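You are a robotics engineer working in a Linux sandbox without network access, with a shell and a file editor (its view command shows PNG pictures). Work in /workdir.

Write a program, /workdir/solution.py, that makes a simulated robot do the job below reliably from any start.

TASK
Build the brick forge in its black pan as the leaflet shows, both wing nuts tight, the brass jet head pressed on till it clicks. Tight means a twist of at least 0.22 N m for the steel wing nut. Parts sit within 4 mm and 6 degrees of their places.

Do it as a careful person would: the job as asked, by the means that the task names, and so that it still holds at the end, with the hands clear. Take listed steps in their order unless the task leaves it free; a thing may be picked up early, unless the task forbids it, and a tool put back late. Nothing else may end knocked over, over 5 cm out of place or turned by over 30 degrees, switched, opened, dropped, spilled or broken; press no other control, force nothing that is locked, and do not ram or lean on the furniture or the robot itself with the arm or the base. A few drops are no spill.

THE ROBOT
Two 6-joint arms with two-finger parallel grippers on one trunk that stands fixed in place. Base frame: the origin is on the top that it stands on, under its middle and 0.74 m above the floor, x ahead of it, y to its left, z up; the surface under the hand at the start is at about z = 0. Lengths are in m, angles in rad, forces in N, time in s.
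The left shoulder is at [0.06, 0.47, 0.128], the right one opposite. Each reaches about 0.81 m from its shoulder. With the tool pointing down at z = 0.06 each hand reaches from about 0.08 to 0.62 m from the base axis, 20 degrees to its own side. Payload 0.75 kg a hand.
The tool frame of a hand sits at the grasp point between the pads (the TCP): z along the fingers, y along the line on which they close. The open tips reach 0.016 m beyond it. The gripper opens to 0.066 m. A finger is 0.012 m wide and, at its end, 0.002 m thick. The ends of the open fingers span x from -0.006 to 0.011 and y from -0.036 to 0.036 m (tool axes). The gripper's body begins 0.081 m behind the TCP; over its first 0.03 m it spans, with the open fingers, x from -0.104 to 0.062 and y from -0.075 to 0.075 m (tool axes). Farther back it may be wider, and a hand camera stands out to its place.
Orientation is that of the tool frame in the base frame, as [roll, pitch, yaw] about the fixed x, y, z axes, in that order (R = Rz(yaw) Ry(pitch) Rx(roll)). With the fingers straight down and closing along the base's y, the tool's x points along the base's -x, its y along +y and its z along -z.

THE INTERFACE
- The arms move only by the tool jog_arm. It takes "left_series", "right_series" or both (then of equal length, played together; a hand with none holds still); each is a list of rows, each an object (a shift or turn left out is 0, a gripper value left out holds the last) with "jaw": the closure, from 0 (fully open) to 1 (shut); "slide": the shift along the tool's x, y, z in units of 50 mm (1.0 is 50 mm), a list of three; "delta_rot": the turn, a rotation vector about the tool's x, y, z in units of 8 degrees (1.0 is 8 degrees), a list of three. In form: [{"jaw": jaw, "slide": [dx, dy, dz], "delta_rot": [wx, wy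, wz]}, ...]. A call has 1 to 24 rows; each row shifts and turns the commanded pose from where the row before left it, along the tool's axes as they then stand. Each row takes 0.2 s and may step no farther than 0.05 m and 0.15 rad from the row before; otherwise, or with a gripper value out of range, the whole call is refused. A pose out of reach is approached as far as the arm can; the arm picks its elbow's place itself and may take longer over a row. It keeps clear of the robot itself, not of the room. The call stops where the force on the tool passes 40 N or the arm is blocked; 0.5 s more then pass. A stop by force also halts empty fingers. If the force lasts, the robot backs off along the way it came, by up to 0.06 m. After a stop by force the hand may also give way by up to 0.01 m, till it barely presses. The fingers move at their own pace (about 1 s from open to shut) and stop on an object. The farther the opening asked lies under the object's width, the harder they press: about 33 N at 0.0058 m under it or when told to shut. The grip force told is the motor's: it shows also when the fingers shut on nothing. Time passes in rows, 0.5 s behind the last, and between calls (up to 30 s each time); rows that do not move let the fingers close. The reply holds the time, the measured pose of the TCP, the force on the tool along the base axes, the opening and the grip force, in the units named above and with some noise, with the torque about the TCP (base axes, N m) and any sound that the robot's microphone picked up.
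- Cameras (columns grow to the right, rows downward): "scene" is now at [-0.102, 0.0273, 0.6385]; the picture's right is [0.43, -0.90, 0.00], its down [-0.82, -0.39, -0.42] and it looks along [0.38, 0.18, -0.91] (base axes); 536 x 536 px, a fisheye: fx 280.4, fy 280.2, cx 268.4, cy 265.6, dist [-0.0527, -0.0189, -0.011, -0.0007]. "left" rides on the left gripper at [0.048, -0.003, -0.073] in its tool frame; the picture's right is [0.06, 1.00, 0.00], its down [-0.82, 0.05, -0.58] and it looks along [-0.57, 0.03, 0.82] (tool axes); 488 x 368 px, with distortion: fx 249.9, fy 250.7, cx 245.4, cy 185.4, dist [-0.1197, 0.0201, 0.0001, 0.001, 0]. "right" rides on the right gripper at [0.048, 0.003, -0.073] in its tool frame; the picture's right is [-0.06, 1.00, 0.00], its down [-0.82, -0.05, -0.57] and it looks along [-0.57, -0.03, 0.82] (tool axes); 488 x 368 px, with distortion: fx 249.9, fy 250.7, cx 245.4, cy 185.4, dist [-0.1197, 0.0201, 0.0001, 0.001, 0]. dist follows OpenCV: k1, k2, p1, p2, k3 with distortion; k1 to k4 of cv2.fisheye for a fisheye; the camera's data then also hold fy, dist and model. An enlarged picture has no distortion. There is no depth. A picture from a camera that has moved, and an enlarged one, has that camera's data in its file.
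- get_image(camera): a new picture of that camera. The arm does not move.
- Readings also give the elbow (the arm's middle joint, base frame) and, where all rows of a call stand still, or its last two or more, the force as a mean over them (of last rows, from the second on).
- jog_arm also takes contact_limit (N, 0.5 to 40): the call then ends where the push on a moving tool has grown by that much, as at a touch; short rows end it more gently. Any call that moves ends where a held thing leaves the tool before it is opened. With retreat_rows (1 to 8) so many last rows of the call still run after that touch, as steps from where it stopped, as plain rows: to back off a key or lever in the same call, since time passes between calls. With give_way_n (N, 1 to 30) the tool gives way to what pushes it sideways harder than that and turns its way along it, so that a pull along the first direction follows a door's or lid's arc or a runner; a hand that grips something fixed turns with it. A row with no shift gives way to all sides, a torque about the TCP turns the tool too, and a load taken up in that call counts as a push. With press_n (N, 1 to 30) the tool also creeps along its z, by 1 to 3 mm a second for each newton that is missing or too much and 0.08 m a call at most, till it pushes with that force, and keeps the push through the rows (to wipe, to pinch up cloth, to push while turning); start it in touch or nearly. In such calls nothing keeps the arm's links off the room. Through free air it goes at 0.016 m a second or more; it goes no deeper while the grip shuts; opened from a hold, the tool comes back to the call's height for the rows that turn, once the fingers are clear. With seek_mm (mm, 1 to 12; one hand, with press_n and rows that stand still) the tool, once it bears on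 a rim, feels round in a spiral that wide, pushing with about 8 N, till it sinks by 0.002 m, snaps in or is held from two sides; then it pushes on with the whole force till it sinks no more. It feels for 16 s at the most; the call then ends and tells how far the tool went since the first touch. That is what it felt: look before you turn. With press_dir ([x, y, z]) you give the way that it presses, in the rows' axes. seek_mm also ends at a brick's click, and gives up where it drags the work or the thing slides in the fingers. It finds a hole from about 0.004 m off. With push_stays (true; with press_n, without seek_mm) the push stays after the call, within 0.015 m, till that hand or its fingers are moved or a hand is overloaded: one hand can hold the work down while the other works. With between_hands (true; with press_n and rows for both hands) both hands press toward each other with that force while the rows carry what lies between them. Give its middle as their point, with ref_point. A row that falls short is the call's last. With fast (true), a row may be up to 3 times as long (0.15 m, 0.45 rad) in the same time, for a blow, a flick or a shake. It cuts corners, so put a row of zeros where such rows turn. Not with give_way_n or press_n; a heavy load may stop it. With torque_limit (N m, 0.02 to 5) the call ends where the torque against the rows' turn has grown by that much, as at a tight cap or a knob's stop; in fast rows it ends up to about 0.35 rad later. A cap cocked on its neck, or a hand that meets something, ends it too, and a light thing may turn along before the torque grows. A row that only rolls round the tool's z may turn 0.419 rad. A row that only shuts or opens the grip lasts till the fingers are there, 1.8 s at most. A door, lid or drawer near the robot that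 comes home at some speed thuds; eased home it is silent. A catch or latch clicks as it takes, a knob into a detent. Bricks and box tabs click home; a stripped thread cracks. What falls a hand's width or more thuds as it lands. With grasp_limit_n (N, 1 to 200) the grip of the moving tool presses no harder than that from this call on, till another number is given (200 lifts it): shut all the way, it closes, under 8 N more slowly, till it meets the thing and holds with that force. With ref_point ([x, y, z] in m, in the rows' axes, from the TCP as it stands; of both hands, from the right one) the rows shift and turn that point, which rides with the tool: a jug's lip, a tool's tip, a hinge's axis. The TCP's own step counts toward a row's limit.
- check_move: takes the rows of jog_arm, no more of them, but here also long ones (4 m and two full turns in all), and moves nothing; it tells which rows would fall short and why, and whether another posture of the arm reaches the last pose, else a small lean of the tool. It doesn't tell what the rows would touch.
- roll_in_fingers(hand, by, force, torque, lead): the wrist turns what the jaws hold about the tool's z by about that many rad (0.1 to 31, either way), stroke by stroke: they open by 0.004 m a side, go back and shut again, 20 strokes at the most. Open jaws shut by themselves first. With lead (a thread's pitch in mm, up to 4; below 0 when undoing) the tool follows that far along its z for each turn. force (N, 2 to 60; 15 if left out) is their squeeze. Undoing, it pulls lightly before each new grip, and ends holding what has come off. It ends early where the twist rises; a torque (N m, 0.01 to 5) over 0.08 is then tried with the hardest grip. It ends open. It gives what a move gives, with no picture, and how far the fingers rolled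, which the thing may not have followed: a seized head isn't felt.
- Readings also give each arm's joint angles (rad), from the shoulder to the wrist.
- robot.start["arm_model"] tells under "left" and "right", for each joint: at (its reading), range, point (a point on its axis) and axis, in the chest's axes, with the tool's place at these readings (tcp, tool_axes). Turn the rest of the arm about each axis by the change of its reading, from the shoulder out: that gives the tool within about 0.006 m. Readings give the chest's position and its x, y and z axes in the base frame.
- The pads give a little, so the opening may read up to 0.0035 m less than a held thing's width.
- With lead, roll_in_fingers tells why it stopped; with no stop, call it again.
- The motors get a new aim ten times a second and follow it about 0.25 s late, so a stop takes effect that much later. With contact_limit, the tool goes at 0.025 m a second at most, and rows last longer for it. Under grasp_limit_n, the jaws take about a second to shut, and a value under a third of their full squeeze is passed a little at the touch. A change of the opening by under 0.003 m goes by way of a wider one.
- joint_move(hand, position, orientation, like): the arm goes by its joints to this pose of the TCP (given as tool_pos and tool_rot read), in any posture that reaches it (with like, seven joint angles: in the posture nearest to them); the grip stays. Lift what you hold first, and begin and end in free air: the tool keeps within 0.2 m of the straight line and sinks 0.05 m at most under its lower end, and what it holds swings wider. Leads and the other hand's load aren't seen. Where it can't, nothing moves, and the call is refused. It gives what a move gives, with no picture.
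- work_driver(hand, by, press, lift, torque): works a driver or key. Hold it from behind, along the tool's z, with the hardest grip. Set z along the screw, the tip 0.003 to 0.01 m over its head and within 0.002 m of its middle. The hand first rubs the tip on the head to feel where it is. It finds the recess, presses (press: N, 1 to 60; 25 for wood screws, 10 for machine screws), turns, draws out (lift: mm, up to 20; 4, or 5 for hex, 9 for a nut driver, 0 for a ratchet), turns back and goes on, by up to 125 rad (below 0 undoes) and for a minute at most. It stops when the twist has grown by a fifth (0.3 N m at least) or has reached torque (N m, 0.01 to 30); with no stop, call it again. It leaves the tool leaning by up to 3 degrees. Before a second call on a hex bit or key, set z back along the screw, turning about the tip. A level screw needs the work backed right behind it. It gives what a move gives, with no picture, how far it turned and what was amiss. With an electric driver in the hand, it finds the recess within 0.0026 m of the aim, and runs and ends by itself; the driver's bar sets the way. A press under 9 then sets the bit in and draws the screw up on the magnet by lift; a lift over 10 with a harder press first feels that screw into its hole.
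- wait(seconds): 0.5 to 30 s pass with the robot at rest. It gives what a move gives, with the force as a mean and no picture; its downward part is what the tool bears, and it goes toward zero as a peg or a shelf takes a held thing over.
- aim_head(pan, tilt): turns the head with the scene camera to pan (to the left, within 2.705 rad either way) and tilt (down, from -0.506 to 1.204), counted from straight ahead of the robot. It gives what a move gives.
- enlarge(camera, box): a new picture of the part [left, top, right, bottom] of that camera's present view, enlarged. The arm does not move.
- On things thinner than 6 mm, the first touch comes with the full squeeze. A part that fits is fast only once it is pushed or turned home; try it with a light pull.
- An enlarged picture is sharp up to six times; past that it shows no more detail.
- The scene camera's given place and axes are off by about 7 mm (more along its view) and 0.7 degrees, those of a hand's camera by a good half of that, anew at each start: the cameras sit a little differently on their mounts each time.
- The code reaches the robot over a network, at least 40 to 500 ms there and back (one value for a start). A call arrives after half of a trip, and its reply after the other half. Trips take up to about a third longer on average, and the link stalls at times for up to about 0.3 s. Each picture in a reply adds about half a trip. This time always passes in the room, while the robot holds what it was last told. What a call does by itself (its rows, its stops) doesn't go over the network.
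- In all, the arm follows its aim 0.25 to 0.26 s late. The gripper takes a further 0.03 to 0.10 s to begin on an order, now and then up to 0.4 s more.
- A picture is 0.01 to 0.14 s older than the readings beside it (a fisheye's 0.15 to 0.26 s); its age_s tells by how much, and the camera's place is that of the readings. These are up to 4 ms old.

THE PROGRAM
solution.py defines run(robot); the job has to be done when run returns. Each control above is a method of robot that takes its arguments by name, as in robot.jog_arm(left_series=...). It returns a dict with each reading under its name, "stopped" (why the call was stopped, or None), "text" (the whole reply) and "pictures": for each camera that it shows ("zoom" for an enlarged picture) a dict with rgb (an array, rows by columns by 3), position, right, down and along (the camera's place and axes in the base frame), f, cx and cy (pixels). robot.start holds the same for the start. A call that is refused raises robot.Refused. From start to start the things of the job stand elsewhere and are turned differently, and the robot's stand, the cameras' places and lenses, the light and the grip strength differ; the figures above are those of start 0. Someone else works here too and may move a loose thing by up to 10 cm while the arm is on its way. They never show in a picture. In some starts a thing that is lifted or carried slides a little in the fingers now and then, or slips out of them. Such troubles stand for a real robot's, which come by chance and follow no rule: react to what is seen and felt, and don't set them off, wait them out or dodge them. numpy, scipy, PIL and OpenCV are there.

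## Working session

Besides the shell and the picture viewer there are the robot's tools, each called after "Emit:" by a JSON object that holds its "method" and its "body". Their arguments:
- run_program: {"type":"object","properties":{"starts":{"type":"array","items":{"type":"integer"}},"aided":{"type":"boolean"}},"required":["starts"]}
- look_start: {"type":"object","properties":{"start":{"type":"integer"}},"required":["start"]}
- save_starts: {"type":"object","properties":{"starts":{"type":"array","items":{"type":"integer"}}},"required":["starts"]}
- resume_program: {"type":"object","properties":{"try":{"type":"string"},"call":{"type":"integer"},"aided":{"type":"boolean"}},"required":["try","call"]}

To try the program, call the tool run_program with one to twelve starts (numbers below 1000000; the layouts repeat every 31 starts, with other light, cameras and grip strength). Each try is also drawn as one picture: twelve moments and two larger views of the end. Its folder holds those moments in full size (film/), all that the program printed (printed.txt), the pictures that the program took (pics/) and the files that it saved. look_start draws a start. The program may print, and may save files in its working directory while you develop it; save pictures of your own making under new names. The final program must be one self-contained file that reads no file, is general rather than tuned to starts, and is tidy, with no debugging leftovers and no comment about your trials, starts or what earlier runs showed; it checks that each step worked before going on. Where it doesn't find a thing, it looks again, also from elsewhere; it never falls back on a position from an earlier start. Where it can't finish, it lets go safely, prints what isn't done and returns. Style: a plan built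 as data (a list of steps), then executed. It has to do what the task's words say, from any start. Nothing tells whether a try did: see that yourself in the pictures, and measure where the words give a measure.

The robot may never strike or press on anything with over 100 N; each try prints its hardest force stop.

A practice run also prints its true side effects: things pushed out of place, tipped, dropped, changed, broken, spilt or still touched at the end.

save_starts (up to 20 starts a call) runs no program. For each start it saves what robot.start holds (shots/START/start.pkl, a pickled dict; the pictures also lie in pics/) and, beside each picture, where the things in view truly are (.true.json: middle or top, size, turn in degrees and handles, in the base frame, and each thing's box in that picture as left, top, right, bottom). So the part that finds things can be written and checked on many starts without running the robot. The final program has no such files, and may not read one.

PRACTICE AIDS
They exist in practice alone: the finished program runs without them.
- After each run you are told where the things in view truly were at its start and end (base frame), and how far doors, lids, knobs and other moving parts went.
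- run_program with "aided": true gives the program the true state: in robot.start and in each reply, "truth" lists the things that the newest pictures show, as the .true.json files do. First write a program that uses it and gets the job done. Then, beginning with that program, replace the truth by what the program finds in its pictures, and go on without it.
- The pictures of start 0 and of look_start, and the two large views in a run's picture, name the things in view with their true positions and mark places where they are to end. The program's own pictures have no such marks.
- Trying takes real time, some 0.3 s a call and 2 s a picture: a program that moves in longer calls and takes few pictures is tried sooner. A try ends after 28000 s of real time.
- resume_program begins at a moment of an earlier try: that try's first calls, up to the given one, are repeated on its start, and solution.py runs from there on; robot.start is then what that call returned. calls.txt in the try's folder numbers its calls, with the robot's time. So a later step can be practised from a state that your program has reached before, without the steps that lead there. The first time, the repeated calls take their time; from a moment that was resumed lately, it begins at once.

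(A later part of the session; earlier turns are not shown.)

Emit:
{"method": "run_program", "body": {"starts": [32,33,34,35,37,39], "aided": true}}

```text
start 32: the program crashed; ended at 24 s after 23 calls; force stops 0; side effects: none; picture: runs/007_start32/film.png
truly, at the start (base frame, m): orange hearth tile middle [0.228, 0.119, 0.013], turned -18.0 degrees; back wall brick middle [0.314, 0.413, 0.043], turned -2.0 degrees; long wall brick middle [0.352, 0.29, 0.043], turned -116.0 degrees; long wall brick middle [0.481, 0.213, 0.043], turned -9.0 degrees; orange door brick middle [0.221, -0.06, 0.028], turned 118.0 degrees; forge roof middle [0.357, -0.41, 0.031], turned 176.0 degrees; burner tube middle [0.399, -0.174, 0.058], turned -79.0 degrees; steel wing nut middle [0.144, -0.02, 0.013], turned 84.0 degrees; steel wing nut middle [0.23, 0.253, 0.013], turned -15.0 degrees; brass jet head middle [0.295, -0.236, 0.027], turned -169.0 degrees; leaflet middle [0.599, -0.249, 0.133], turned -95.0 degrees
truly, at the end (base frame, m): orange hearth tile middle [0.228, 0.119, 0.013], turned -18.0 degrees; back wall brick middle [0.314, 0.413, 0.043], turned -2.0 degrees; long wall brick middle [0.352, 0.29, 0.043], turned -116.0 degrees; long wall brick middle [0.481, 0.213, 0.043], turned -9.0 degrees; orange door brick middle [0.221, -0.06, 0.028], turned 118.0 degrees; forge roof middle [0.357, -0.41, 0.031], turned 176.0 degrees; burner tube middle [0.399, -0.174, 0.058], turned -79.0 degrees; steel wing nut middle [0.144, -0.02, 0.013], turned 84.0 degrees; steel wing nut middle [0.23, 0.253, 0.013], turned -15.0 degrees; brass jet head middle [0.295, -0.236, 0.027], turned -169.0 degrees; leaflet middle [0.599, -0.249, 0.133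], turned -95.0 degrees
12.9 -2 q [-0.54 -1.15 -1.24 -0.36 -0.8  -1.2 ] lag [-0.06 -2.05 -0.76 -0.44 -0.4   0.  ] [0.1, -1.5, -1.0]
13.8 -2 q [-0.58 -1.23 -1.25 -0.4  -0.89 -1.27] lag [-0.02 -1.97 -0.75 -0.4  -0.31  0.07] [0.9, -1.6, -1.9]
14.7 -1.5 q [-0.52 -1.2  -0.81 -0.39 -1.14 -1.03] lag [ 0.07 -1.2  -0.69 -0.21  0.24  0.13] [3.6, -4.8, 1.8]
15.7 -1 q [-0.36 -1.21 -0.47 -0.29 -0.92 -0.41] lag [ 0.06 -0.39 -0.53 -0.11  0.32 -0.19] [2.4, -1.1, 1.6]
16.6 -0.5 q [-0.29 -0.91  0.18 -0.07 -0.44 -0.45] lag [ 0.14  0.11 -0.68 -0.13  0.14  0.15] [0.7, -0.8, 2.6]
17.6 0 q [ 0.03  0.08  0.44  0.06 -0.2   0.2 ] lag [-0.03 -0.08 -0.44 -0.06  0.2  -0.2 ] [0.7, 1.5, 1.7]
18.6 0 q [0.02 0.29 0.4  0.12 0.05 0.18] lag [-0.02 -0.29 -0.4  -0.12 -0.05 -0.18] [-1.3, 2.2, -0.6]
19.5 0.5 q [0.12 0.89 0.83 0.37 0.1  0.25] lag [ 0.03 -0.09 -0.33 -0.17  0.2   0.05] [0.7, -0.9, 1.1]
20.5 0 q [ 0.16  0.76  1.17  0.33 -0.02  0.36] lag [-0.16 -0.76 -1.17 -0.33  0.02 -0.36] [-2.0, 3.9, -2.6]
21.4 -0.5 q [ 0.08  0.83  0.69  0.01 -0.19 -0.17] lag [-0.23 -1.63 -1.19 -0.21 -0.11 -0.13] [-0.1, -0.1, -2.2]
22.3 -1 q [-0.19  0.37  0.   -0.04 -0.26 -0.47] lag [-0.11 -1.97 -1.   -0.36 -0.34 -0.13] [0.9, -0.9, -2.6]
23.2 -1.5 q [-0.18 -0.36 -0.58 -0.49 -0.54 -0.65] lag [-0.27 -2.04 -0.92 -0.11 -0.36 -0.25] [0.5, -2.6, -1.6]
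Traceback (most recent call last):
  File "solution.py", line 19, in run
    r=robot.jog_arm(left_series=[dict(slide=list(D[:3,3]/.05),delta_rot=list(np.degrees(Rot.from_matrix(D[:3,:3]).as_rotvec())/8))])
Refused: row 1 steps farther than a row can; nothing moved

start 33: the program crashed; ended at 22 s after 23 calls; force stops 0; side effects: none; picture: runs/007_start33/film.png
truly, at the start (base frame, m): orange hearth tile middle [0.37, 0.148, 0.012], turned -113.0 degrees; back wall brick middle [0.575, 0.227, 0.043], turned -175.0 degrees; long wall brick middle [0.376, 0.262, 0.043], turned 109.0 degrees; long wall brick middle [0.376, 0.36, 0.043], turned -98.0 degrees; orange door brick middle [0.063, -0.194, 0.028], turned 149.0 degrees; forge roof middle [0.383, -0.214, 0.031], turned 68.0 degrees; burner tube middle [0.145, -0.318, 0.058], turned 54.0 degrees; steel wing nut middle [0.202, 0.22, 0.013], turned 166.0 degrees; steel wing nut middle [0.614, 0.289, 0.013], turned 19.0 degrees; brass jet head middle [0.396, -0.421, 0.027], turned -173.0 degrees; leaflet middle [0.631, -0.279, 0.133], turned -89.0 degrees
truly, at the end (base frame, m): orange hearth tile middle [0.37, 0.148, 0.012], turned -113.0 degrees; back wall brick middle [0.575, 0.227, 0.043], turned -175.0 degrees; long wall brick middle [0.376, 0.262, 0.043], turned 109.0 degrees; long wall brick middle [0.376, 0.36, 0.043], turned -98.0 degrees; orange door brick middle [0.063, -0.194, 0.028], turned 149.0 degrees; forge roof middle [0.383, -0.214, 0.031], turned 68.0 degrees; burner tube middle [0.145, -0.318, 0.058], turned 54.0 degrees; steel wing nut middle [0.202, 0.22, 0.013], turned 166.0 degrees; steel wing nut middle [0.614, 0.289, 0.013], turned 19.0 degrees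; brass jet head middle [0.396, -0.421, 0.027], turned -173.0 degrees; leaflet middle [0.631, -0.279, 0.133], turned -89.0 degrees
12.5 -2 q [-0.56 -1.2  -1.12 -0.44 -1.09 -1.29] lag [-0.04 -2.   -0.88 -0.36 -0.11  0.09] [1.1, -0.9, -1.2]
13.4 -2 q [-0.52 -1.24 -1.18 -0.59 -1.25 -1.17] lag [-0.08 -1.96 -0.82 -0.21  0.05 -0.03] [0.7, -2.1, -1.6]
14.2 -1.5 q [-0.51 -1.25 -1.29 -0.63 -0.63 -1.04] lag [ 0.06 -1.15 -0.21  0.03 -0.27  0.14] [-1.3, 3.7, -0.9]
15.1 -1 q [-0.51 -1.24 -0.51 -0.47 -0.85 -0.8 ] lag [ 0.21 -0.36 -0.49  0.07  0.25  0.2 ] [0.9, -1.8, 2.2]
15.9 -0.5 q [-0.44 -0.53 -0.25 -0.16 -0.45 -0.7 ] lag [ 0.29 -0.27 -0.25 -0.04  0.15  0.4 ] [0.2, -0.1, 2.2]
16.7 0 q [-0.16  0.44 -0.01  0.05 -0.09 -0.02] lag [ 0.16 -0.44  0.01 -0.05  0.09  0.02] [1.1, 0.0, 0.7]
17.6 0 q [-0.13  0.49  0.03  0.01 -0.09 -0.  ] lag [ 0.13 -0.49 -0.03 -0.01  0.09  0.  ] [-0.2, 0.2, 0.6]
18.4 0.5 q [-0.06  1.07  0.96  0.34  0.11  0.19] lag [ 0.21 -0.27 -0.46 -0.14  0.19  0.11] [-0.9, 2.2, -0.6]
19.3 0 q [-0.03  1.17  0.17  0.33  0.58  0.02] lag [ 0.03 -1.17 -0.17 -0.33 -0.58 -0.02] [-0.9, 1.2, -0.4]
20.1 -0.5 q [-0.01  1.22  0.01  0.01 -0.15 -0.09] lag [-0.14 -2.02 -0.51 -0.21 -0.15 -0.21] [2.0, -4.7, -0.4]
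21.0 -1 q [-0.12  0.53 -0.46  0.02 -0.36 -0.38] lag [-0.18 -2.13 -0.54 -0.42 -0.24 -0.22] [0.3, -3.0, -0.3]
21.8 -1.5 q [-0.23 -0.54 -0.52 -0.21 -0.88 -0.78] lag [-0.22 -1.86 -0.98 -0.39 -0.02 -0.12] [0.8, -2.3, -2.1]
Traceback (most recent call last):
  File "solution.py", line 19, in run
    r=robot.jog_arm(left_series=[dict(slide=list(D[:3,3]/.05),delta_rot=list(np.degrees(Rot.from_matrix(D[:3,:3]).as_rotvec())/8))])
Refused: row 1 steps farther than a row can; nothing moved

start 34: the program crashed; ended at 26 s after 23 calls; force stops 0; side effects: none; picture: runs/007_start34/film.png
truly, at the start (base frame, m): orange hearth tile middle [0.324, 0.228, 0.013], turned -36.0 degrees; back wall brick middle [0.299, 0.433, 0.043], turned -114.0 degrees; long wall brick middle [0.503, 0.44, 0.043], turned -85.0 degrees; long wall brick middle [0.559, 0.251, 0.043], turned 40.0 degrees; orange door brick middle [0.092, -0.207, 0.028], turned 103.0 degrees; forge roof middle [0.341, -0.134, 0.031], turned 8.0 degrees; burner tube middle [-0.004, -0.269, 0.058], turned -126.0 degrees; steel wing nut middle [0.173, 0.087, 0.013], turned 129.0 degrees; steel wing nut middle [0.062, 0.131, 0.013], turned -172.0 degrees; brass jet head middle [0.324, -0.336, 0.027], turned 13.0 degrees; leaflet middle [0.578, -0.248, 0.133], turned -88.0 degrees
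truly, at the end (base frame, m): orange hearth tile middle [0.324, 0.228, 0.013], turned -36.0 degrees; back wall brick middle [0.299, 0.433, 0.043], turned -114.0 degrees; long wall brick middle [0.503, 0.44, 0.043], turned -85.0 degrees; long wall brick middle [0.559, 0.251, 0.043], turned 40.0 degrees; orange door brick middle [0.092, -0.207, 0.028], turned 103.0 degrees; forge roof middle [0.341, -0.134, 0.031], turned 8.0 degrees; burner tube middle [-0.004, -0.269, 0.058], turned -126.0 degrees; steel wing nut middle [0.173, 0.087, 0.013], turned 129.0 degrees; steel wing nut middle [0.062, 0.131, 0.013], turned -172.0 degrees; brass jet head middle [0.324, -0.336, 0.027], turned 13.0 degrees; leaflet middle [0.578, -0.248, 0.133], turned -88.0 degrees
14.3 -2 q [-0.15 -1.24 -1.13 -0.66 -0.75 -1.01] lag [-0.45 -1.96 -0.87 -0.14 -0.45 -0.19] [0.0, -0.1, -1.4]
15.3 -2 q [-0.21 -1.3  -1.31 -0.69 -0.84 -0.95] lag [-0.39 -1.9  -0.69 -0.11 -0.36 -0.25] [-0.4, 0.1, -2.9]
16.3 -1.5 q [-0.2  -1.26 -1.01 -0.51 -0.9  -1.  ] lag [-0.25 -1.14 -0.49 -0.09 -0.    0.1 ] [2.7, -6.3, 2.6]
17.2 -1 q [-0.2  -1.19 -0.88 -0.52 -0.56 -0.64] lag [-0.1  -0.41 -0.12  0.12 -0.04  0.04] [-1.0, 1.4, -0.3]
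18.2 -0.5 q [-0.04 -0.56 -0.54 -0.2  -0.33 -0.05] lag [-0.11 -0.24  0.04  0.    0.03 -0.25] [0.8, -1.1, 1.7]
19.2 0 q [-0.01  0.31  0.04 -0.1  -0.11 -0.04] lag [ 0.01 -0.31 -0.04  0.1   0.11  0.04] [-0.2, 0.0, 1.9]
20.2 0 q [ 0.02  0.39 -0.   -0.15 -0.02  0.  ] lag [-0.02 -0.39  0.    0.15  0.02 -0.  ] [0.4, 0.0, 1.0]
21.2 0.5 q [-0.02  1.01  0.47  0.19  0.06  0.32] lag [ 0.17 -0.21  0.03  0.01  0.24 -0.02] [-0.2, -1.1, 1.9]
22.1 0 q [-0.01  0.95  0.78  0.13 -0.23  0.07] lag [ 0.01 -0.95 -0.78 -0.13  0.23 -0.07] [0.9, -1.7, 1.2]
23.1 -0.5 q [-0.02  1.02  0.07  0.13  0.01 -0.18] lag [-0.13 -1.82 -0.57 -0.33 -0.31 -0.12] [-0.5, 1.3, -2.5]
24.2 -1 q [-0.13  0.53 -0.41  0.08 -0.13 -0.89] lag [-0.17 -2.13 -0.59 -0.48 -0.47  0.29] [1.0, -1.5, -2.7]
25.2 -1.5 q [-0.24 -0.26 -0.95 -0.39 -0.33 -0.92] lag [-0.21 -2.14 -0.55 -0.21 -0.57  0.02] [0.2, -1.6, -2.3]
Traceback (most recent call last):
  File "solution.py", line 19, in run
    r=robot.jog_arm(left_series=[dict(slide=list(D[:3,3]/.05),delta_rot=list(np.degrees(Rot.from_matrix(D[:3,:3]).as_rotvec())/8))])
Refused: row 1 steps farther than a row can; nothing moved

start 35: the program crashed; ended at 22 s after 23 calls; force stops 0; side effects: none; picture: runs/007_start35/film.png
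truly, at the start (base frame, m): orange hearth tile middle [0.184, -0.034, 0.013], turned -165.0 degrees; back wall brick middle [0.201, 0.18, 0.043], turned -61.0 degrees; long wall brick middle [0.403, 0.211, 0.043], turned 136.0 degrees; long wall brick middle [0.433, 0.429, 0.043], turned -92.0 degrees; orange door brick middle [0.225, -0.232, 0.028], turned 70.0 degrees; forge roof middle [0.407, -0.212, 0.031], turned -85.0 degrees; burner tube middle [0.235, -0.362, 0.064], turned 114.0 degrees; steel wing nut middle [0.178, 0.293, 0.013], turned -105.0 degrees; steel wing nut middle [0.215, 0.381, 0.013], turned 150.0 degrees; brass jet head middle [0.044, -0.272, 0.027], turned -67.0 degrees; leaflet middle [0.621, -0.259, 0.133], turned -90.0 degrees
truly, at the end (base frame, m): orange hearth tile middle [0.184, -0.034, 0.013], turned -165.0 degrees; back wall brick middle [0.201, 0.18, 0.043], turned -61.0 degrees; long wall brick middle [0.403, 0.211, 0.043], turned 136.0 degrees; long wall brick middle [0.433, 0.429, 0.043], turned -92.0 degrees; orange door brick middle [0.225, -0.232, 0.028], turned 70.0 degrees; forge roof middle [0.407, -0.212, 0.031], turned -85.0 degrees; burner tube middle [0.235, -0.362, 0.064], turned 114.0 degrees; steel wing nut middle [0.178, 0.293, 0.013], turned -105.0 degrees; steel wing nut middle [0.215, 0.381, 0.013], turned 150.0 degrees; brass jet head middle [0.044, -0.272, 0.027], turned -67.0 degrees; leaflet middle [0.621, -0.259, 0.133], turned -90.0 degrees
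12.4 -2 q [-0.63 -1.18 -1.54 -0.32 -0.78 -1.63] lag [ 0.03 -2.02 -0.46 -0.48 -0.42  0.43] [2.8, -3.1, -0.6]
13.2 -2 q [-0.68 -1.28 -1.49 -0.26 -0.98 -1.7 ] lag [ 0.08 -1.92 -0.51 -0.54 -0.22  0.5 ] [2.0, -4.7, -0.6]
14.0 -1.5 q [-0.63 -1.28 -1.39 -0.45 -0.75 -1.03] lag [ 0.18 -1.12 -0.11 -0.15 -0.15  0.13] [-0.4, -1.6, 0.2]
14.8 -1 q [-0.51 -1.3  -0.99 -0.33 -0.72 -0.88] lag [ 0.21 -0.3  -0.01 -0.07  0.12  0.28] [-0.1, 0.5, 1.0]
15.6 -0.5 q [-0.14 -0.42 -0.72 -0.24 -0.08 -0.19] lag [-0.01 -0.38  0.22  0.04 -0.22 -0.11] [-0.6, 0.0, 1.3]
16.6 0 q [-0.11  0.28  0.17  0.   -0.01 -0.12] lag [ 0.11 -0.28 -0.17 -0.    0.01  0.12] [0.5, -0.5, 1.4]
17.4 0 q [-0.13  0.29  0.37  0.05 -0.06 -0.06] lag [ 0.13 -0.29 -0.37 -0.05  0.06  0.06] [0.1, -0.9, 2.3]
18.2 0.5 q [-0.09  0.81  1.12  0.33 -0.05  0.04] lag [ 0.24 -0.01 -0.62 -0.13  0.35  0.26] [-0.4, -0.9, 1.6]
19.0 0 q [-0.13  0.89  0.69  0.3   0.11  0.04] lag [ 0.13 -0.89 -0.69 -0.3  -0.11 -0.04] [-2.8, 5.6, -1.7]
19.9 -0.5 q [-0.11  0.85  0.57  0.18 -0.18 -0.3 ] lag [-0.04 -1.65 -1.07 -0.38 -0.12 -0.  ] [-0.4, -0.3, -2.6]
20.7 -1 q [-0.11  0.5   0.14 -0.4  -0.6  -0.34] lag [-0.19 -2.1  -1.14 -0.    0.   -0.26] [0.5, -1.8, -2.0]
21.5 -1.5 q [-0.26 -0.23 -1.02 -0.39 -0.58 -0.65] lag [-0.19 -2.17 -0.48 -0.21 -0.32 -0.25] [1.8, -4.1, -0.6]
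Traceback (most recent call last):
  File "solution.py", line 19, in run
    r=robot.jog_arm(left_series=[dict(slide=list(D[:3,3]/.05),delta_rot=list(np.degrees(Rot.from_matrix(D[:3,:3]).as_rotvec())/8))])
Refused: row 1 steps farther than a row can; nothing moved

start 37: the program crashed; ended at 22 s after 23 calls; force stops 0; side effects: none; picture: runs/007_start37/film.png
truly, at the start (base frame, m): orange hearth tile middle [0.115, 0.148, 0.013], turned -144.0 degrees; back wall brick middle [0.296, 0.18, 0.043], turned -69.0 degrees; long wall brick middle [0.175, 0.317, 0.043], turned -172.0 degrees; long wall brick middle [0.467, 0.247, 0.043], turned -79.0 degrees; orange door brick middle [0.367, -0.414, 0.028], turned 179.0 degrees; forge roof middle [0.386, -0.251, 0.031], turned 86.0 degrees; burner tube middle [0.403, -0.536, 0.058], turned 177.0 degrees; steel wing nut middle [0.328, 0.323, 0.013], turned 79.0 degrees; steel wing nut middle [0.141, 0.02, 0.013], turned 41.0 degrees; brass jet head middle [0.201, -0.257, 0.03], turned -22.0 degrees; leaflet middle [0.612, -0.359, 0.133], turned -86.0 degrees
truly, at the end (base frame, m): orange hearth tile middle [0.115, 0.148, 0.013], turned -144.0 degrees; back wall brick middle [0.296, 0.18, 0.043], turned -69.0 degrees; long wall brick middle [0.175, 0.317, 0.043], turned -172.0 degrees; long wall brick middle [0.467, 0.247, 0.043], turned -79.0 degrees; orange door brick middle [0.367, -0.414, 0.028], turned 179.0 degrees; forge roof middle [0.386, -0.251, 0.031], turned 86.0 degrees; burner tube middle [0.403, -0.536, 0.058], turned 177.0 degrees; steel wing nut middle [0.328, 0.323, 0.013], turned 79.0 degrees; steel wing nut middle [0.141, 0.02, 0.013], turned 41.0 degrees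; brass jet head middle [0.201, -0.257, 0.03], turned -22.0 degrees
11.6 -2 q [-0.59 -1.01 -1.22 -0.66 -1.02 -1.  ] lag [-0.01 -2.19 -0.78 -0.14 -0.18 -0.2 ] [0.3, -0.3, -1.8]
12.5 -2 q [-0.58 -1.1  -1.19 -0.74 -1.06 -0.9 ] lag [-0.02 -2.1  -0.81 -0.06 -0.14 -0.3 ] [1.2, -1.1, -2.7]
13.4 -1.5 q [-0.59 -1.17 -1.13 -0.54 -1.22 -0.94] lag [ 0.14 -1.23 -0.37 -0.06  0.32  0.04] [3.0, -5.0, 1.8]
14.3 -1 q [-0.49 -1.19 -0.64 -0.38 -1.09 -0.93] lag [ 0.19 -0.41 -0.36 -0.02  0.49  0.33] [0.5, -2.2, 1.7]
15.4 -0.5 q [-0.23 -0.24 -0.39 -0.25 -0.28 -0.33] lag [ 0.08 -0.56 -0.11  0.05 -0.02  0.03] [-0.8, 2.4, 0.3]
16.3 0 q [-0.14  0.2   0.14 -0.   -0.17 -0.28] lag [ 0.14 -0.2  -0.14  0.    0.17  0.28] [1.6, -0.3, 2.0]
17.2 0 q [-0.15  0.17  0.37  0.03 -0.17 -0.28] lag [ 0.15 -0.17 -0.37 -0.03  0.17  0.28] [1.1, -1.1, 1.7]
18.1 0.5 q [-0.06  0.92  0.76  0.3  -0.11  0.29] lag [ 0.21 -0.12 -0.26 -0.1   0.41  0.01] [1.0, -0.3, 1.6]
19.1 0 q [-0.05  1.13  0.71  0.3   0.1  -0.06] lag [ 0.05 -1.13 -0.71 -0.3  -0.1   0.06] [-2.3, 3.6, -2.6]
20.0 -0.5 q [-0.03  0.99  0.3  -0.16 -0.11 -0.06] lag [-0.12 -1.79 -0.8  -0.04 -0.19 -0.24] [-0.2, 0.7, -2.1]
20.9 -1 q [-0.15  0.58 -0.55 -0.15 -0.24 -0.55] lag [-0.15 -2.18 -0.45 -0.25 -0.36 -0.05] [0.4, -1.4, -2.8]
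21.8 -1.5 q [-0.21 -0.11 -1.06 -0.53 -0.36 -0.76] lag [-0.24 -2.29 -0.44 -0.07 -0.54 -0.14] [0.7, -1.3, -2.1]
Traceback (most recent call last):
  File "solution.py", line 19, in run
    r=robot.jog_arm(left_series=[dict(slide=list(D[:3,3]/.05),delta_rot=list(np.degrees(Rot.from_matrix(D[:3,:3]).as_rotvec())/8))])
Refused: row 1 steps farther than a row can; nothing moved

start 39: the program crashed; ended at 22 s after 23 calls; force stops 0; side effects: none; picture: runs/007_start39/film.png
truly, at the start (base frame, m): orange hearth tile middle [0.396, 0.222, 0.013], turned 78.0 degrees; back wall brick middle [0.585, 0.089, 0.043], turned 1.0 degrees; long wall brick middle [0.601, 0.205, 0.043], turned 178.0 degrees; long wall brick middle [0.471, 0.374, 0.043], turned 106.0 degrees; orange door brick middle [0.248, -0.475, 0.028], turned -153.0 degrees; forge roof middle [0.385, -0.252, 0.031], turned 5.0 degrees; burner tube middle [0.228, -0.329, 0.064], turned -174.0 degrees; steel wing nut middle [0.403, 0.141, 0.013], turned 119.0 degrees; steel wing nut middle [0.15, 0.113, 0.013], turned -179.0 degrees; brass jet head middle [0.159, -0.237, 0.027], turned -5.0 degrees; leaflet middle [0.617, -0.239, 0.133], turned -91.0 degrees
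truly, at the end (base frame, m): orange hearth tile middle [0.396, 0.222, 0.013], turned 78.0 degrees; back wall brick middle [0.585, 0.089, 0.043], turned 1.0 degrees; long wall brick middle [0.471, 0.374, 0.043], turned 106.0 degrees; orange door brick middle [0.248, -0.475, 0.028], turned -153.0 degrees; forge roof middle [0.385, -0.252, 0.031], turned 5.0 degrees; burner tube middle [0.228, -0.329, 0.064], turned -174.0 degrees; steel wing nut middle [0.403, 0.141, 0.013], turned 119.0 degrees; steel wing nut middle [0.15, 0.113, 0.013], turned -179.0 degrees; brass jet head middle [0.159, -0.237, 0.027], turned -5.0 degrees; leaflet middle [0.617, -0.239, 0.133], turned -91.0 degrees
11.4 -2 q [-0.7  -1.19 -1.3  -0.21 -0.77 -1.04] lag [ 0.1  -2.01 -0.7  -0.59 -0.43 -0.16] [0.0, -1.7, -1.3]
12.3 -2 q [-0.68 -1.3  -1.27 -0.24 -0.9  -0.96] lag [ 0.08 -1.9  -0.73 -0.56 -0.3  -0.24] [0.6, -2.0, -2.7]
13.2 -1.5 q [-0.57 -1.29 -1.34 -0.49 -0.72 -0.95] lag [ 0.12 -1.11 -0.16 -0.11 -0.18  0.05] [-0.1, 1.0, -1.8]
14.1 -1 q [-0.47 -1.24 -1.   -0.31 -0.55 -0.83] lag [ 0.17 -0.36  0.   -0.09 -0.05  0.23] [-0.3, 0.4, 1.3]
14.9 -0.5 q [-0.38 -0.68 -0.12 -0.19 -0.51 -0.6 ] lag [ 0.23 -0.12 -0.38 -0.01  0.21  0.3 ] [0.2, -1.0, 2.7]
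15.8 0 q [-0.18  0.26  0.42 -0.04 -0.16  0.12] lag [ 0.18 -0.26 -0.42  0.04  0.16 -0.12] [-0.7, 1.6, 0.2]
16.7 0 q [-0.15  0.3   0.48  0.03 -0.14  0.07] lag [ 0.15 -0.3  -0.48 -0.03  0.14 -0.07] [-0.6, 1.3, 0.7]
17.6 0.5 q [-0.03  1.08  0.69  0.24  0.05  0.25] lag [ 0.18 -0.28 -0.19 -0.04  0.25  0.05] [0.6, -1.1, 1.7]
18.6 0 q [-0.01  1.02  0.45  0.17  0.25  0.17] lag [ 0.01 -1.02 -0.45 -0.17 -0.25 -0.17] [-0.1, 1.3, -1.0]
19.5 -0.5 q [-0.09  1.03  0.06  0.27  0.24 -0.53] lag [-0.06 -1.83 -0.56 -0.47 -0.54  0.23] [-0.5, -0.2, -1.5]
20.4 -1 q [-0.05  0.38  0.02 -0.24 -0.41 -0.41] lag [-0.25 -1.98 -1.02 -0.16 -0.19 -0.19] [1.7, -2.4, -2.2]
21.3 -1.5 q [-0.34 -0.29 -0.8  -0.22 -0.56 -0.79] lag [-0.11 -2.11 -0.7  -0.38 -0.34 -0.11] [0.1, -2.4, -0.8]
Traceback (most recent call last):
  File "solution.py", line 19, in run
    r=robot.jog_arm(left_series=[dict(slide=list(D[:3,3]/.05),delta_rot=list(np.degrees(Rot.from_matrix(D[:3,:3]).as_rotvec())/8))])
Refused: row 1 steps farther than a row can; nothing moved
```

```bash
cd /workdir; tail -qn1 runs/*_start3?/printed.txt; cat runs/*_start32/printed.txt runs/*_start34/printed.txt
```

```text
Refused: row 1 steps farther than a row can; nothing moved
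Refused: row 1 steps farther than a row can; nothing moved
Refused: row 1 steps farther than a row can; nothing moved
Refused: row 1 steps farther than a row can; nothing moved
Refused: row 1 steps farther than a row can; nothing moved
Refused: row 1 steps farther than a row can; nothing moved
12.9 -2 q [-0.54 -1.15 -1.24 -0.36 -0.8  -1.2 ] lag [-0.06 -2.05 -0.76 -0.44 -0.4   0.  ] [0.1, -1.5, -1.0]
13.8 -2 q [-0.58 -1.23 -1.25 -0.4  -0.89 -1.27] lag [-0.02 -1.97 -0.75 -0.4  -0.31  0.07] [0.9, -1.6, -1.9]
14.7 -1.5 q [-0.52 -1.2  -0.81 -0.39 -1.14 -1.03] lag [ 0.07 -1.2  -0.69 -0.21  0.24  0.13] [3.6, -4.8, 1.8]
15.7 -1 q [-0.36 -1.21 -0.47 -0.29 -0.92 -0.41] lag [ 0.06 -0.39 -0.53 -0.11  0.32 -0.19] [2.4, -1.1, 1.6]
16.6 -0.5 q [-0.29 -0.91  0.18 -0.07 -0.44 -0.45] lag [ 0.14  0.11 -0.68 -0.13  0.14  0.15] [0.7, -0.8, 2.6]
17.6 0 q [ 0.03  0.08  0.44  0.06 -0.2   0.2 ] lag [-0.03 -0.08 -0.44 -0.06  0.2  -0.2 ] [0.7, 1.5, 1.7]
18.6 0 q [0.02 0.29 0.4  0.12 0.05 0.18] lag [-0.02 -0.29 -0.4  -0.12 -0.05 -0.18] [-1.3, 2.2, -0.6]
19.5 0.5 q [0.12 0.89 0.83 0.37 0.1  0.25] lag [ 0.03 -0.09 -0.33 -0.17  0.2   0.05] [0.7, -0.9, 1.1]
20.5 0 q [ 0.16  0.76  1.17  0.33 -0.02  0.36] lag [-0.16 -0.76 -1.17 -0.33  0.02 -0.36] [-2.0, 3.9, -2.6]
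21.4 -0.5 q [ 0.08  0.83  0.69  0.01 -0.19 -0.17] lag [-0.23 -1.63 -1.19 -0.21 -0.11 -0.13] [-0.1, -0.1, -2.2]
22.3 -1 q [-0.19  0.37  0.   -0.04 -0.26 -0.47] lag [-0.11 -1.97 -1.   -0.36 -0.34 -0.13] [0.9, -0.9, -2.6]
23.2 -1.5 q [-0.18 -0.36 -0.58 -0.49 -0.54 -0.65] lag [-0.27 -2.04 -0.92 -0.11 -0.36 -0.25] [0.5, -2.6, -1.6]
Traceback (most recent call last):
  File "solution.py", line 19, in run
    r=robot.jog_arm(left_series=[dict(slide=list(D[:3,3]/.05),delta_rot=list(np.degrees(Rot.from_matrix(D[:3,:3]).as_rotvec())/8))])
Refused: row 1 steps farther than a row can; nothing moved
14.3 -2 q [-0.15 -1.24 -1.13 -0.66 -0.75 -1.01] lag [-0.45 -1.96 -0.87 -0.14 -0.45 -0.19] [0.0, -0.1, -1.4]
15.3 -2 q [-0.21 -1.3  -1.31 -0.69 -0.84 -0.95] lag [-0.39 -1.9  -0.69 -0.11 -0.36 -0.25] [-0.4, 0.1, -2.9]
16.3 -1.5 q [-0.2  -1.26 -1.01 -0.51 -0.9  -1.  ] lag [-0.25 -1.14 -0.49 -0.09 -0.    0.1 ] [2.7, -6.3, 2.6]
17.2 -1 q [-0.2  -1.19 -0.88 -0.52 -0.56 -0.64] lag [-0.1  -0.41 -0.12  0.12 -0.04  0.04] [-1.0, 1.4, -0.3]
18.2 -0.5 q [-0.04 -0.56 -0.54 -0.2  -0.33 -0.05] lag [-0.11 -0.24  0.04  0.    0.03 -0.25] [0.8, -1.1, 1.7]
19.2 0 q [-0.01  0.31  0.04 -0.1  -0.11 -0.04] lag [ 0.01 -0.31 -0.04  0.1   0.11  0.04] [-0.2, 0.0, 1.9]
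20.2 0 q [ 0.02  0.39 -0.   -0.15 -0.02  0.  ] lag [-0.02 -0.39  0.    0.15  0.02 -0.  ] [0.4, 0.0, 1.0]
21.2 0.5 q [-0.02  1.01  0.47  0.19  0.06  0.32] lag [ 0.17 -0.21  0.03  0.01  0.24 -0.02] [-0.2, -1.1, 1.9]
22.1 0 q [-0.01  0.95  0.78  0.13 -0.23  0.07] lag [ 0.01 -0.95 -0.78 -0.13  0.23 -0.07] [0.9, -1.7, 1.2]
23.1 -0.5 q [-0.02  1.02  0.07  0.13  0.01 -0.18] lag [-0.13 -1.82 -0.57 -0.33 -0.31 -0.12] [-0.5, 1.3, -2.5]
24.2 -1 q [-0.13  0.53 -0.41  0.08 -0.13 -0.89] lag [-0.17 -2.13 -0.59 -0.48 -0.47  0.29] [1.0, -1.5, -2.7]
25.2 -1.5 q [-0.24 -0.26 -0.95 -0.39 -0.33 -0.92] lag [-0.21 -2.14 -0.55 -0.21 -0.57  0.02] [0.2, -1.6, -2.3]
Traceback (most recent call last):
  File "solution.py", line 19, in run
    r=robot.jog_arm(left_series=[dict(slide=list(D[:3,3]/.05),delta_rot=list(np.degrees(Rot.from_matrix(D[:3,:3]).as_rotvec())/8))])
Refused: row 1 steps farther than a row can; nothing moved
```

```bash
cd /workdir; ls; ls dev runs shots | head -80; wc -l dev/*.py; cat dev/kin0.py
```

```text
dev
pics
runs
shots
solution.py
start0
dev:
__pycache__
ba0.py
ba1.py
g2.py
grid.py
kfit.py
kin0.py
sheet.py
vis0.py

runs:
002_start0
003_start0
004_start0
005_start0
006_start0
007_start32
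007_start33
007_start34
007_start35
007_start37
007_start39

shots:
0
1
10
11
12
13
14
15
16
17
18
19
2
3
4
5
6
7
8
9
   55 dev/ba0.py
   57 dev/ba1.py
   20 dev/g2.py
   11 dev/grid.py
   36 dev/kfit.py
   38 dev/kin0.py
   10 dev/sheet.py
  146 dev/vis0.py
  373 total
import numpy as np, pickle
from scipy.spatial.transform import Rotation as Rot
def rv(v): return Rot.from_rotvec(np.asarray(v,float)).as_matrix()
def pose(R=np.eye(3),p=(0,0,0)):
    T=np.eye(4); T[:3,:3]=R; T[:3,3]=p; return T
J=[0,1,3,4,5,6]
class Kin:
    def __init__(s,start,side):
        m=start['arm_model'][side]; c=np.array([0,0,0.128])
        s.at=np.array(m['at'])[J]; s.pt=np.array(m['point'])[J]+c
        s.ax=np.array(m['axis'])[J]; s.ax/=np.linalg.norm(s.ax,axis=1)[:,None]
        s.rng=np.array(m['range'])[J]
        s.T0=pose(Rot.from_matrix(np.array(m['tool_axes']).T).as_matrix(),np.array(m['tcp'])+c)
    def fk(s,q,full=False):
        T=np.eye(4); P=[];A=[]
        for i in range(6):
            P.append(T[:3,:3]@s.pt[i]+T[:3,3]); A.append(T[:3,:3]@s.ax[i])
            R=rv(s.ax[i]*(q[i]-s.at[i])); T=T@pose(R,s.pt[i]-R@s.pt[i])
        T=T@s.T0
        if not full: return T
        P=np.array(P);A=np.array(A)
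        return T,np.vstack([np.cross(A,T[:3,3]-P).T,A.T]),P,A
    def ik(s,T,q):
        q=np.array(q,float)
        for _ in range(60):
            F,Jm,_,_=s.fk(q,True)
            e=np.r_[T[:3,3]-F[:3,3],Rot.from_matrix(T[:3,:3]@F[:3,:3].T).as_rotvec()]
            if np.abs(e).max()<1e-6: return q
            d=Jm.T@np.linalg.solve(Jm@Jm.T+1e-6*np.eye(6),e); d*=min(1,0.3/np.abs(d).max())
            q=np.clip(q+d,s.rng[:,0],s.rng[:,1])
        return None
def read(r,side):
    return pose(Rot.from_euler('xyz',r[side+'_tool_rot']).as_matrix(),r[side+'_tool_pos']), np.array(r[side+'_joint angles'])[J]
def tool(p,yaw=0,lean=0,roll=0):
    # yaw: heading of -x_tool ; lean>0: fingers point along the heading
    return pose(rv([0,0,np.radians(yaw)])@rv([0,np.pi-np.radians(lean),0])@rv([np.radians(roll),0,0]),p)
def jm(robot,side,T,**k):
    return robot.joint_move(hand=side,position=[float(x) for x in T[:3,3]],orientation=[float(x) for x in Rot.from_matrix(T[:3,:3]).as_euler('xyz')],**k)
```

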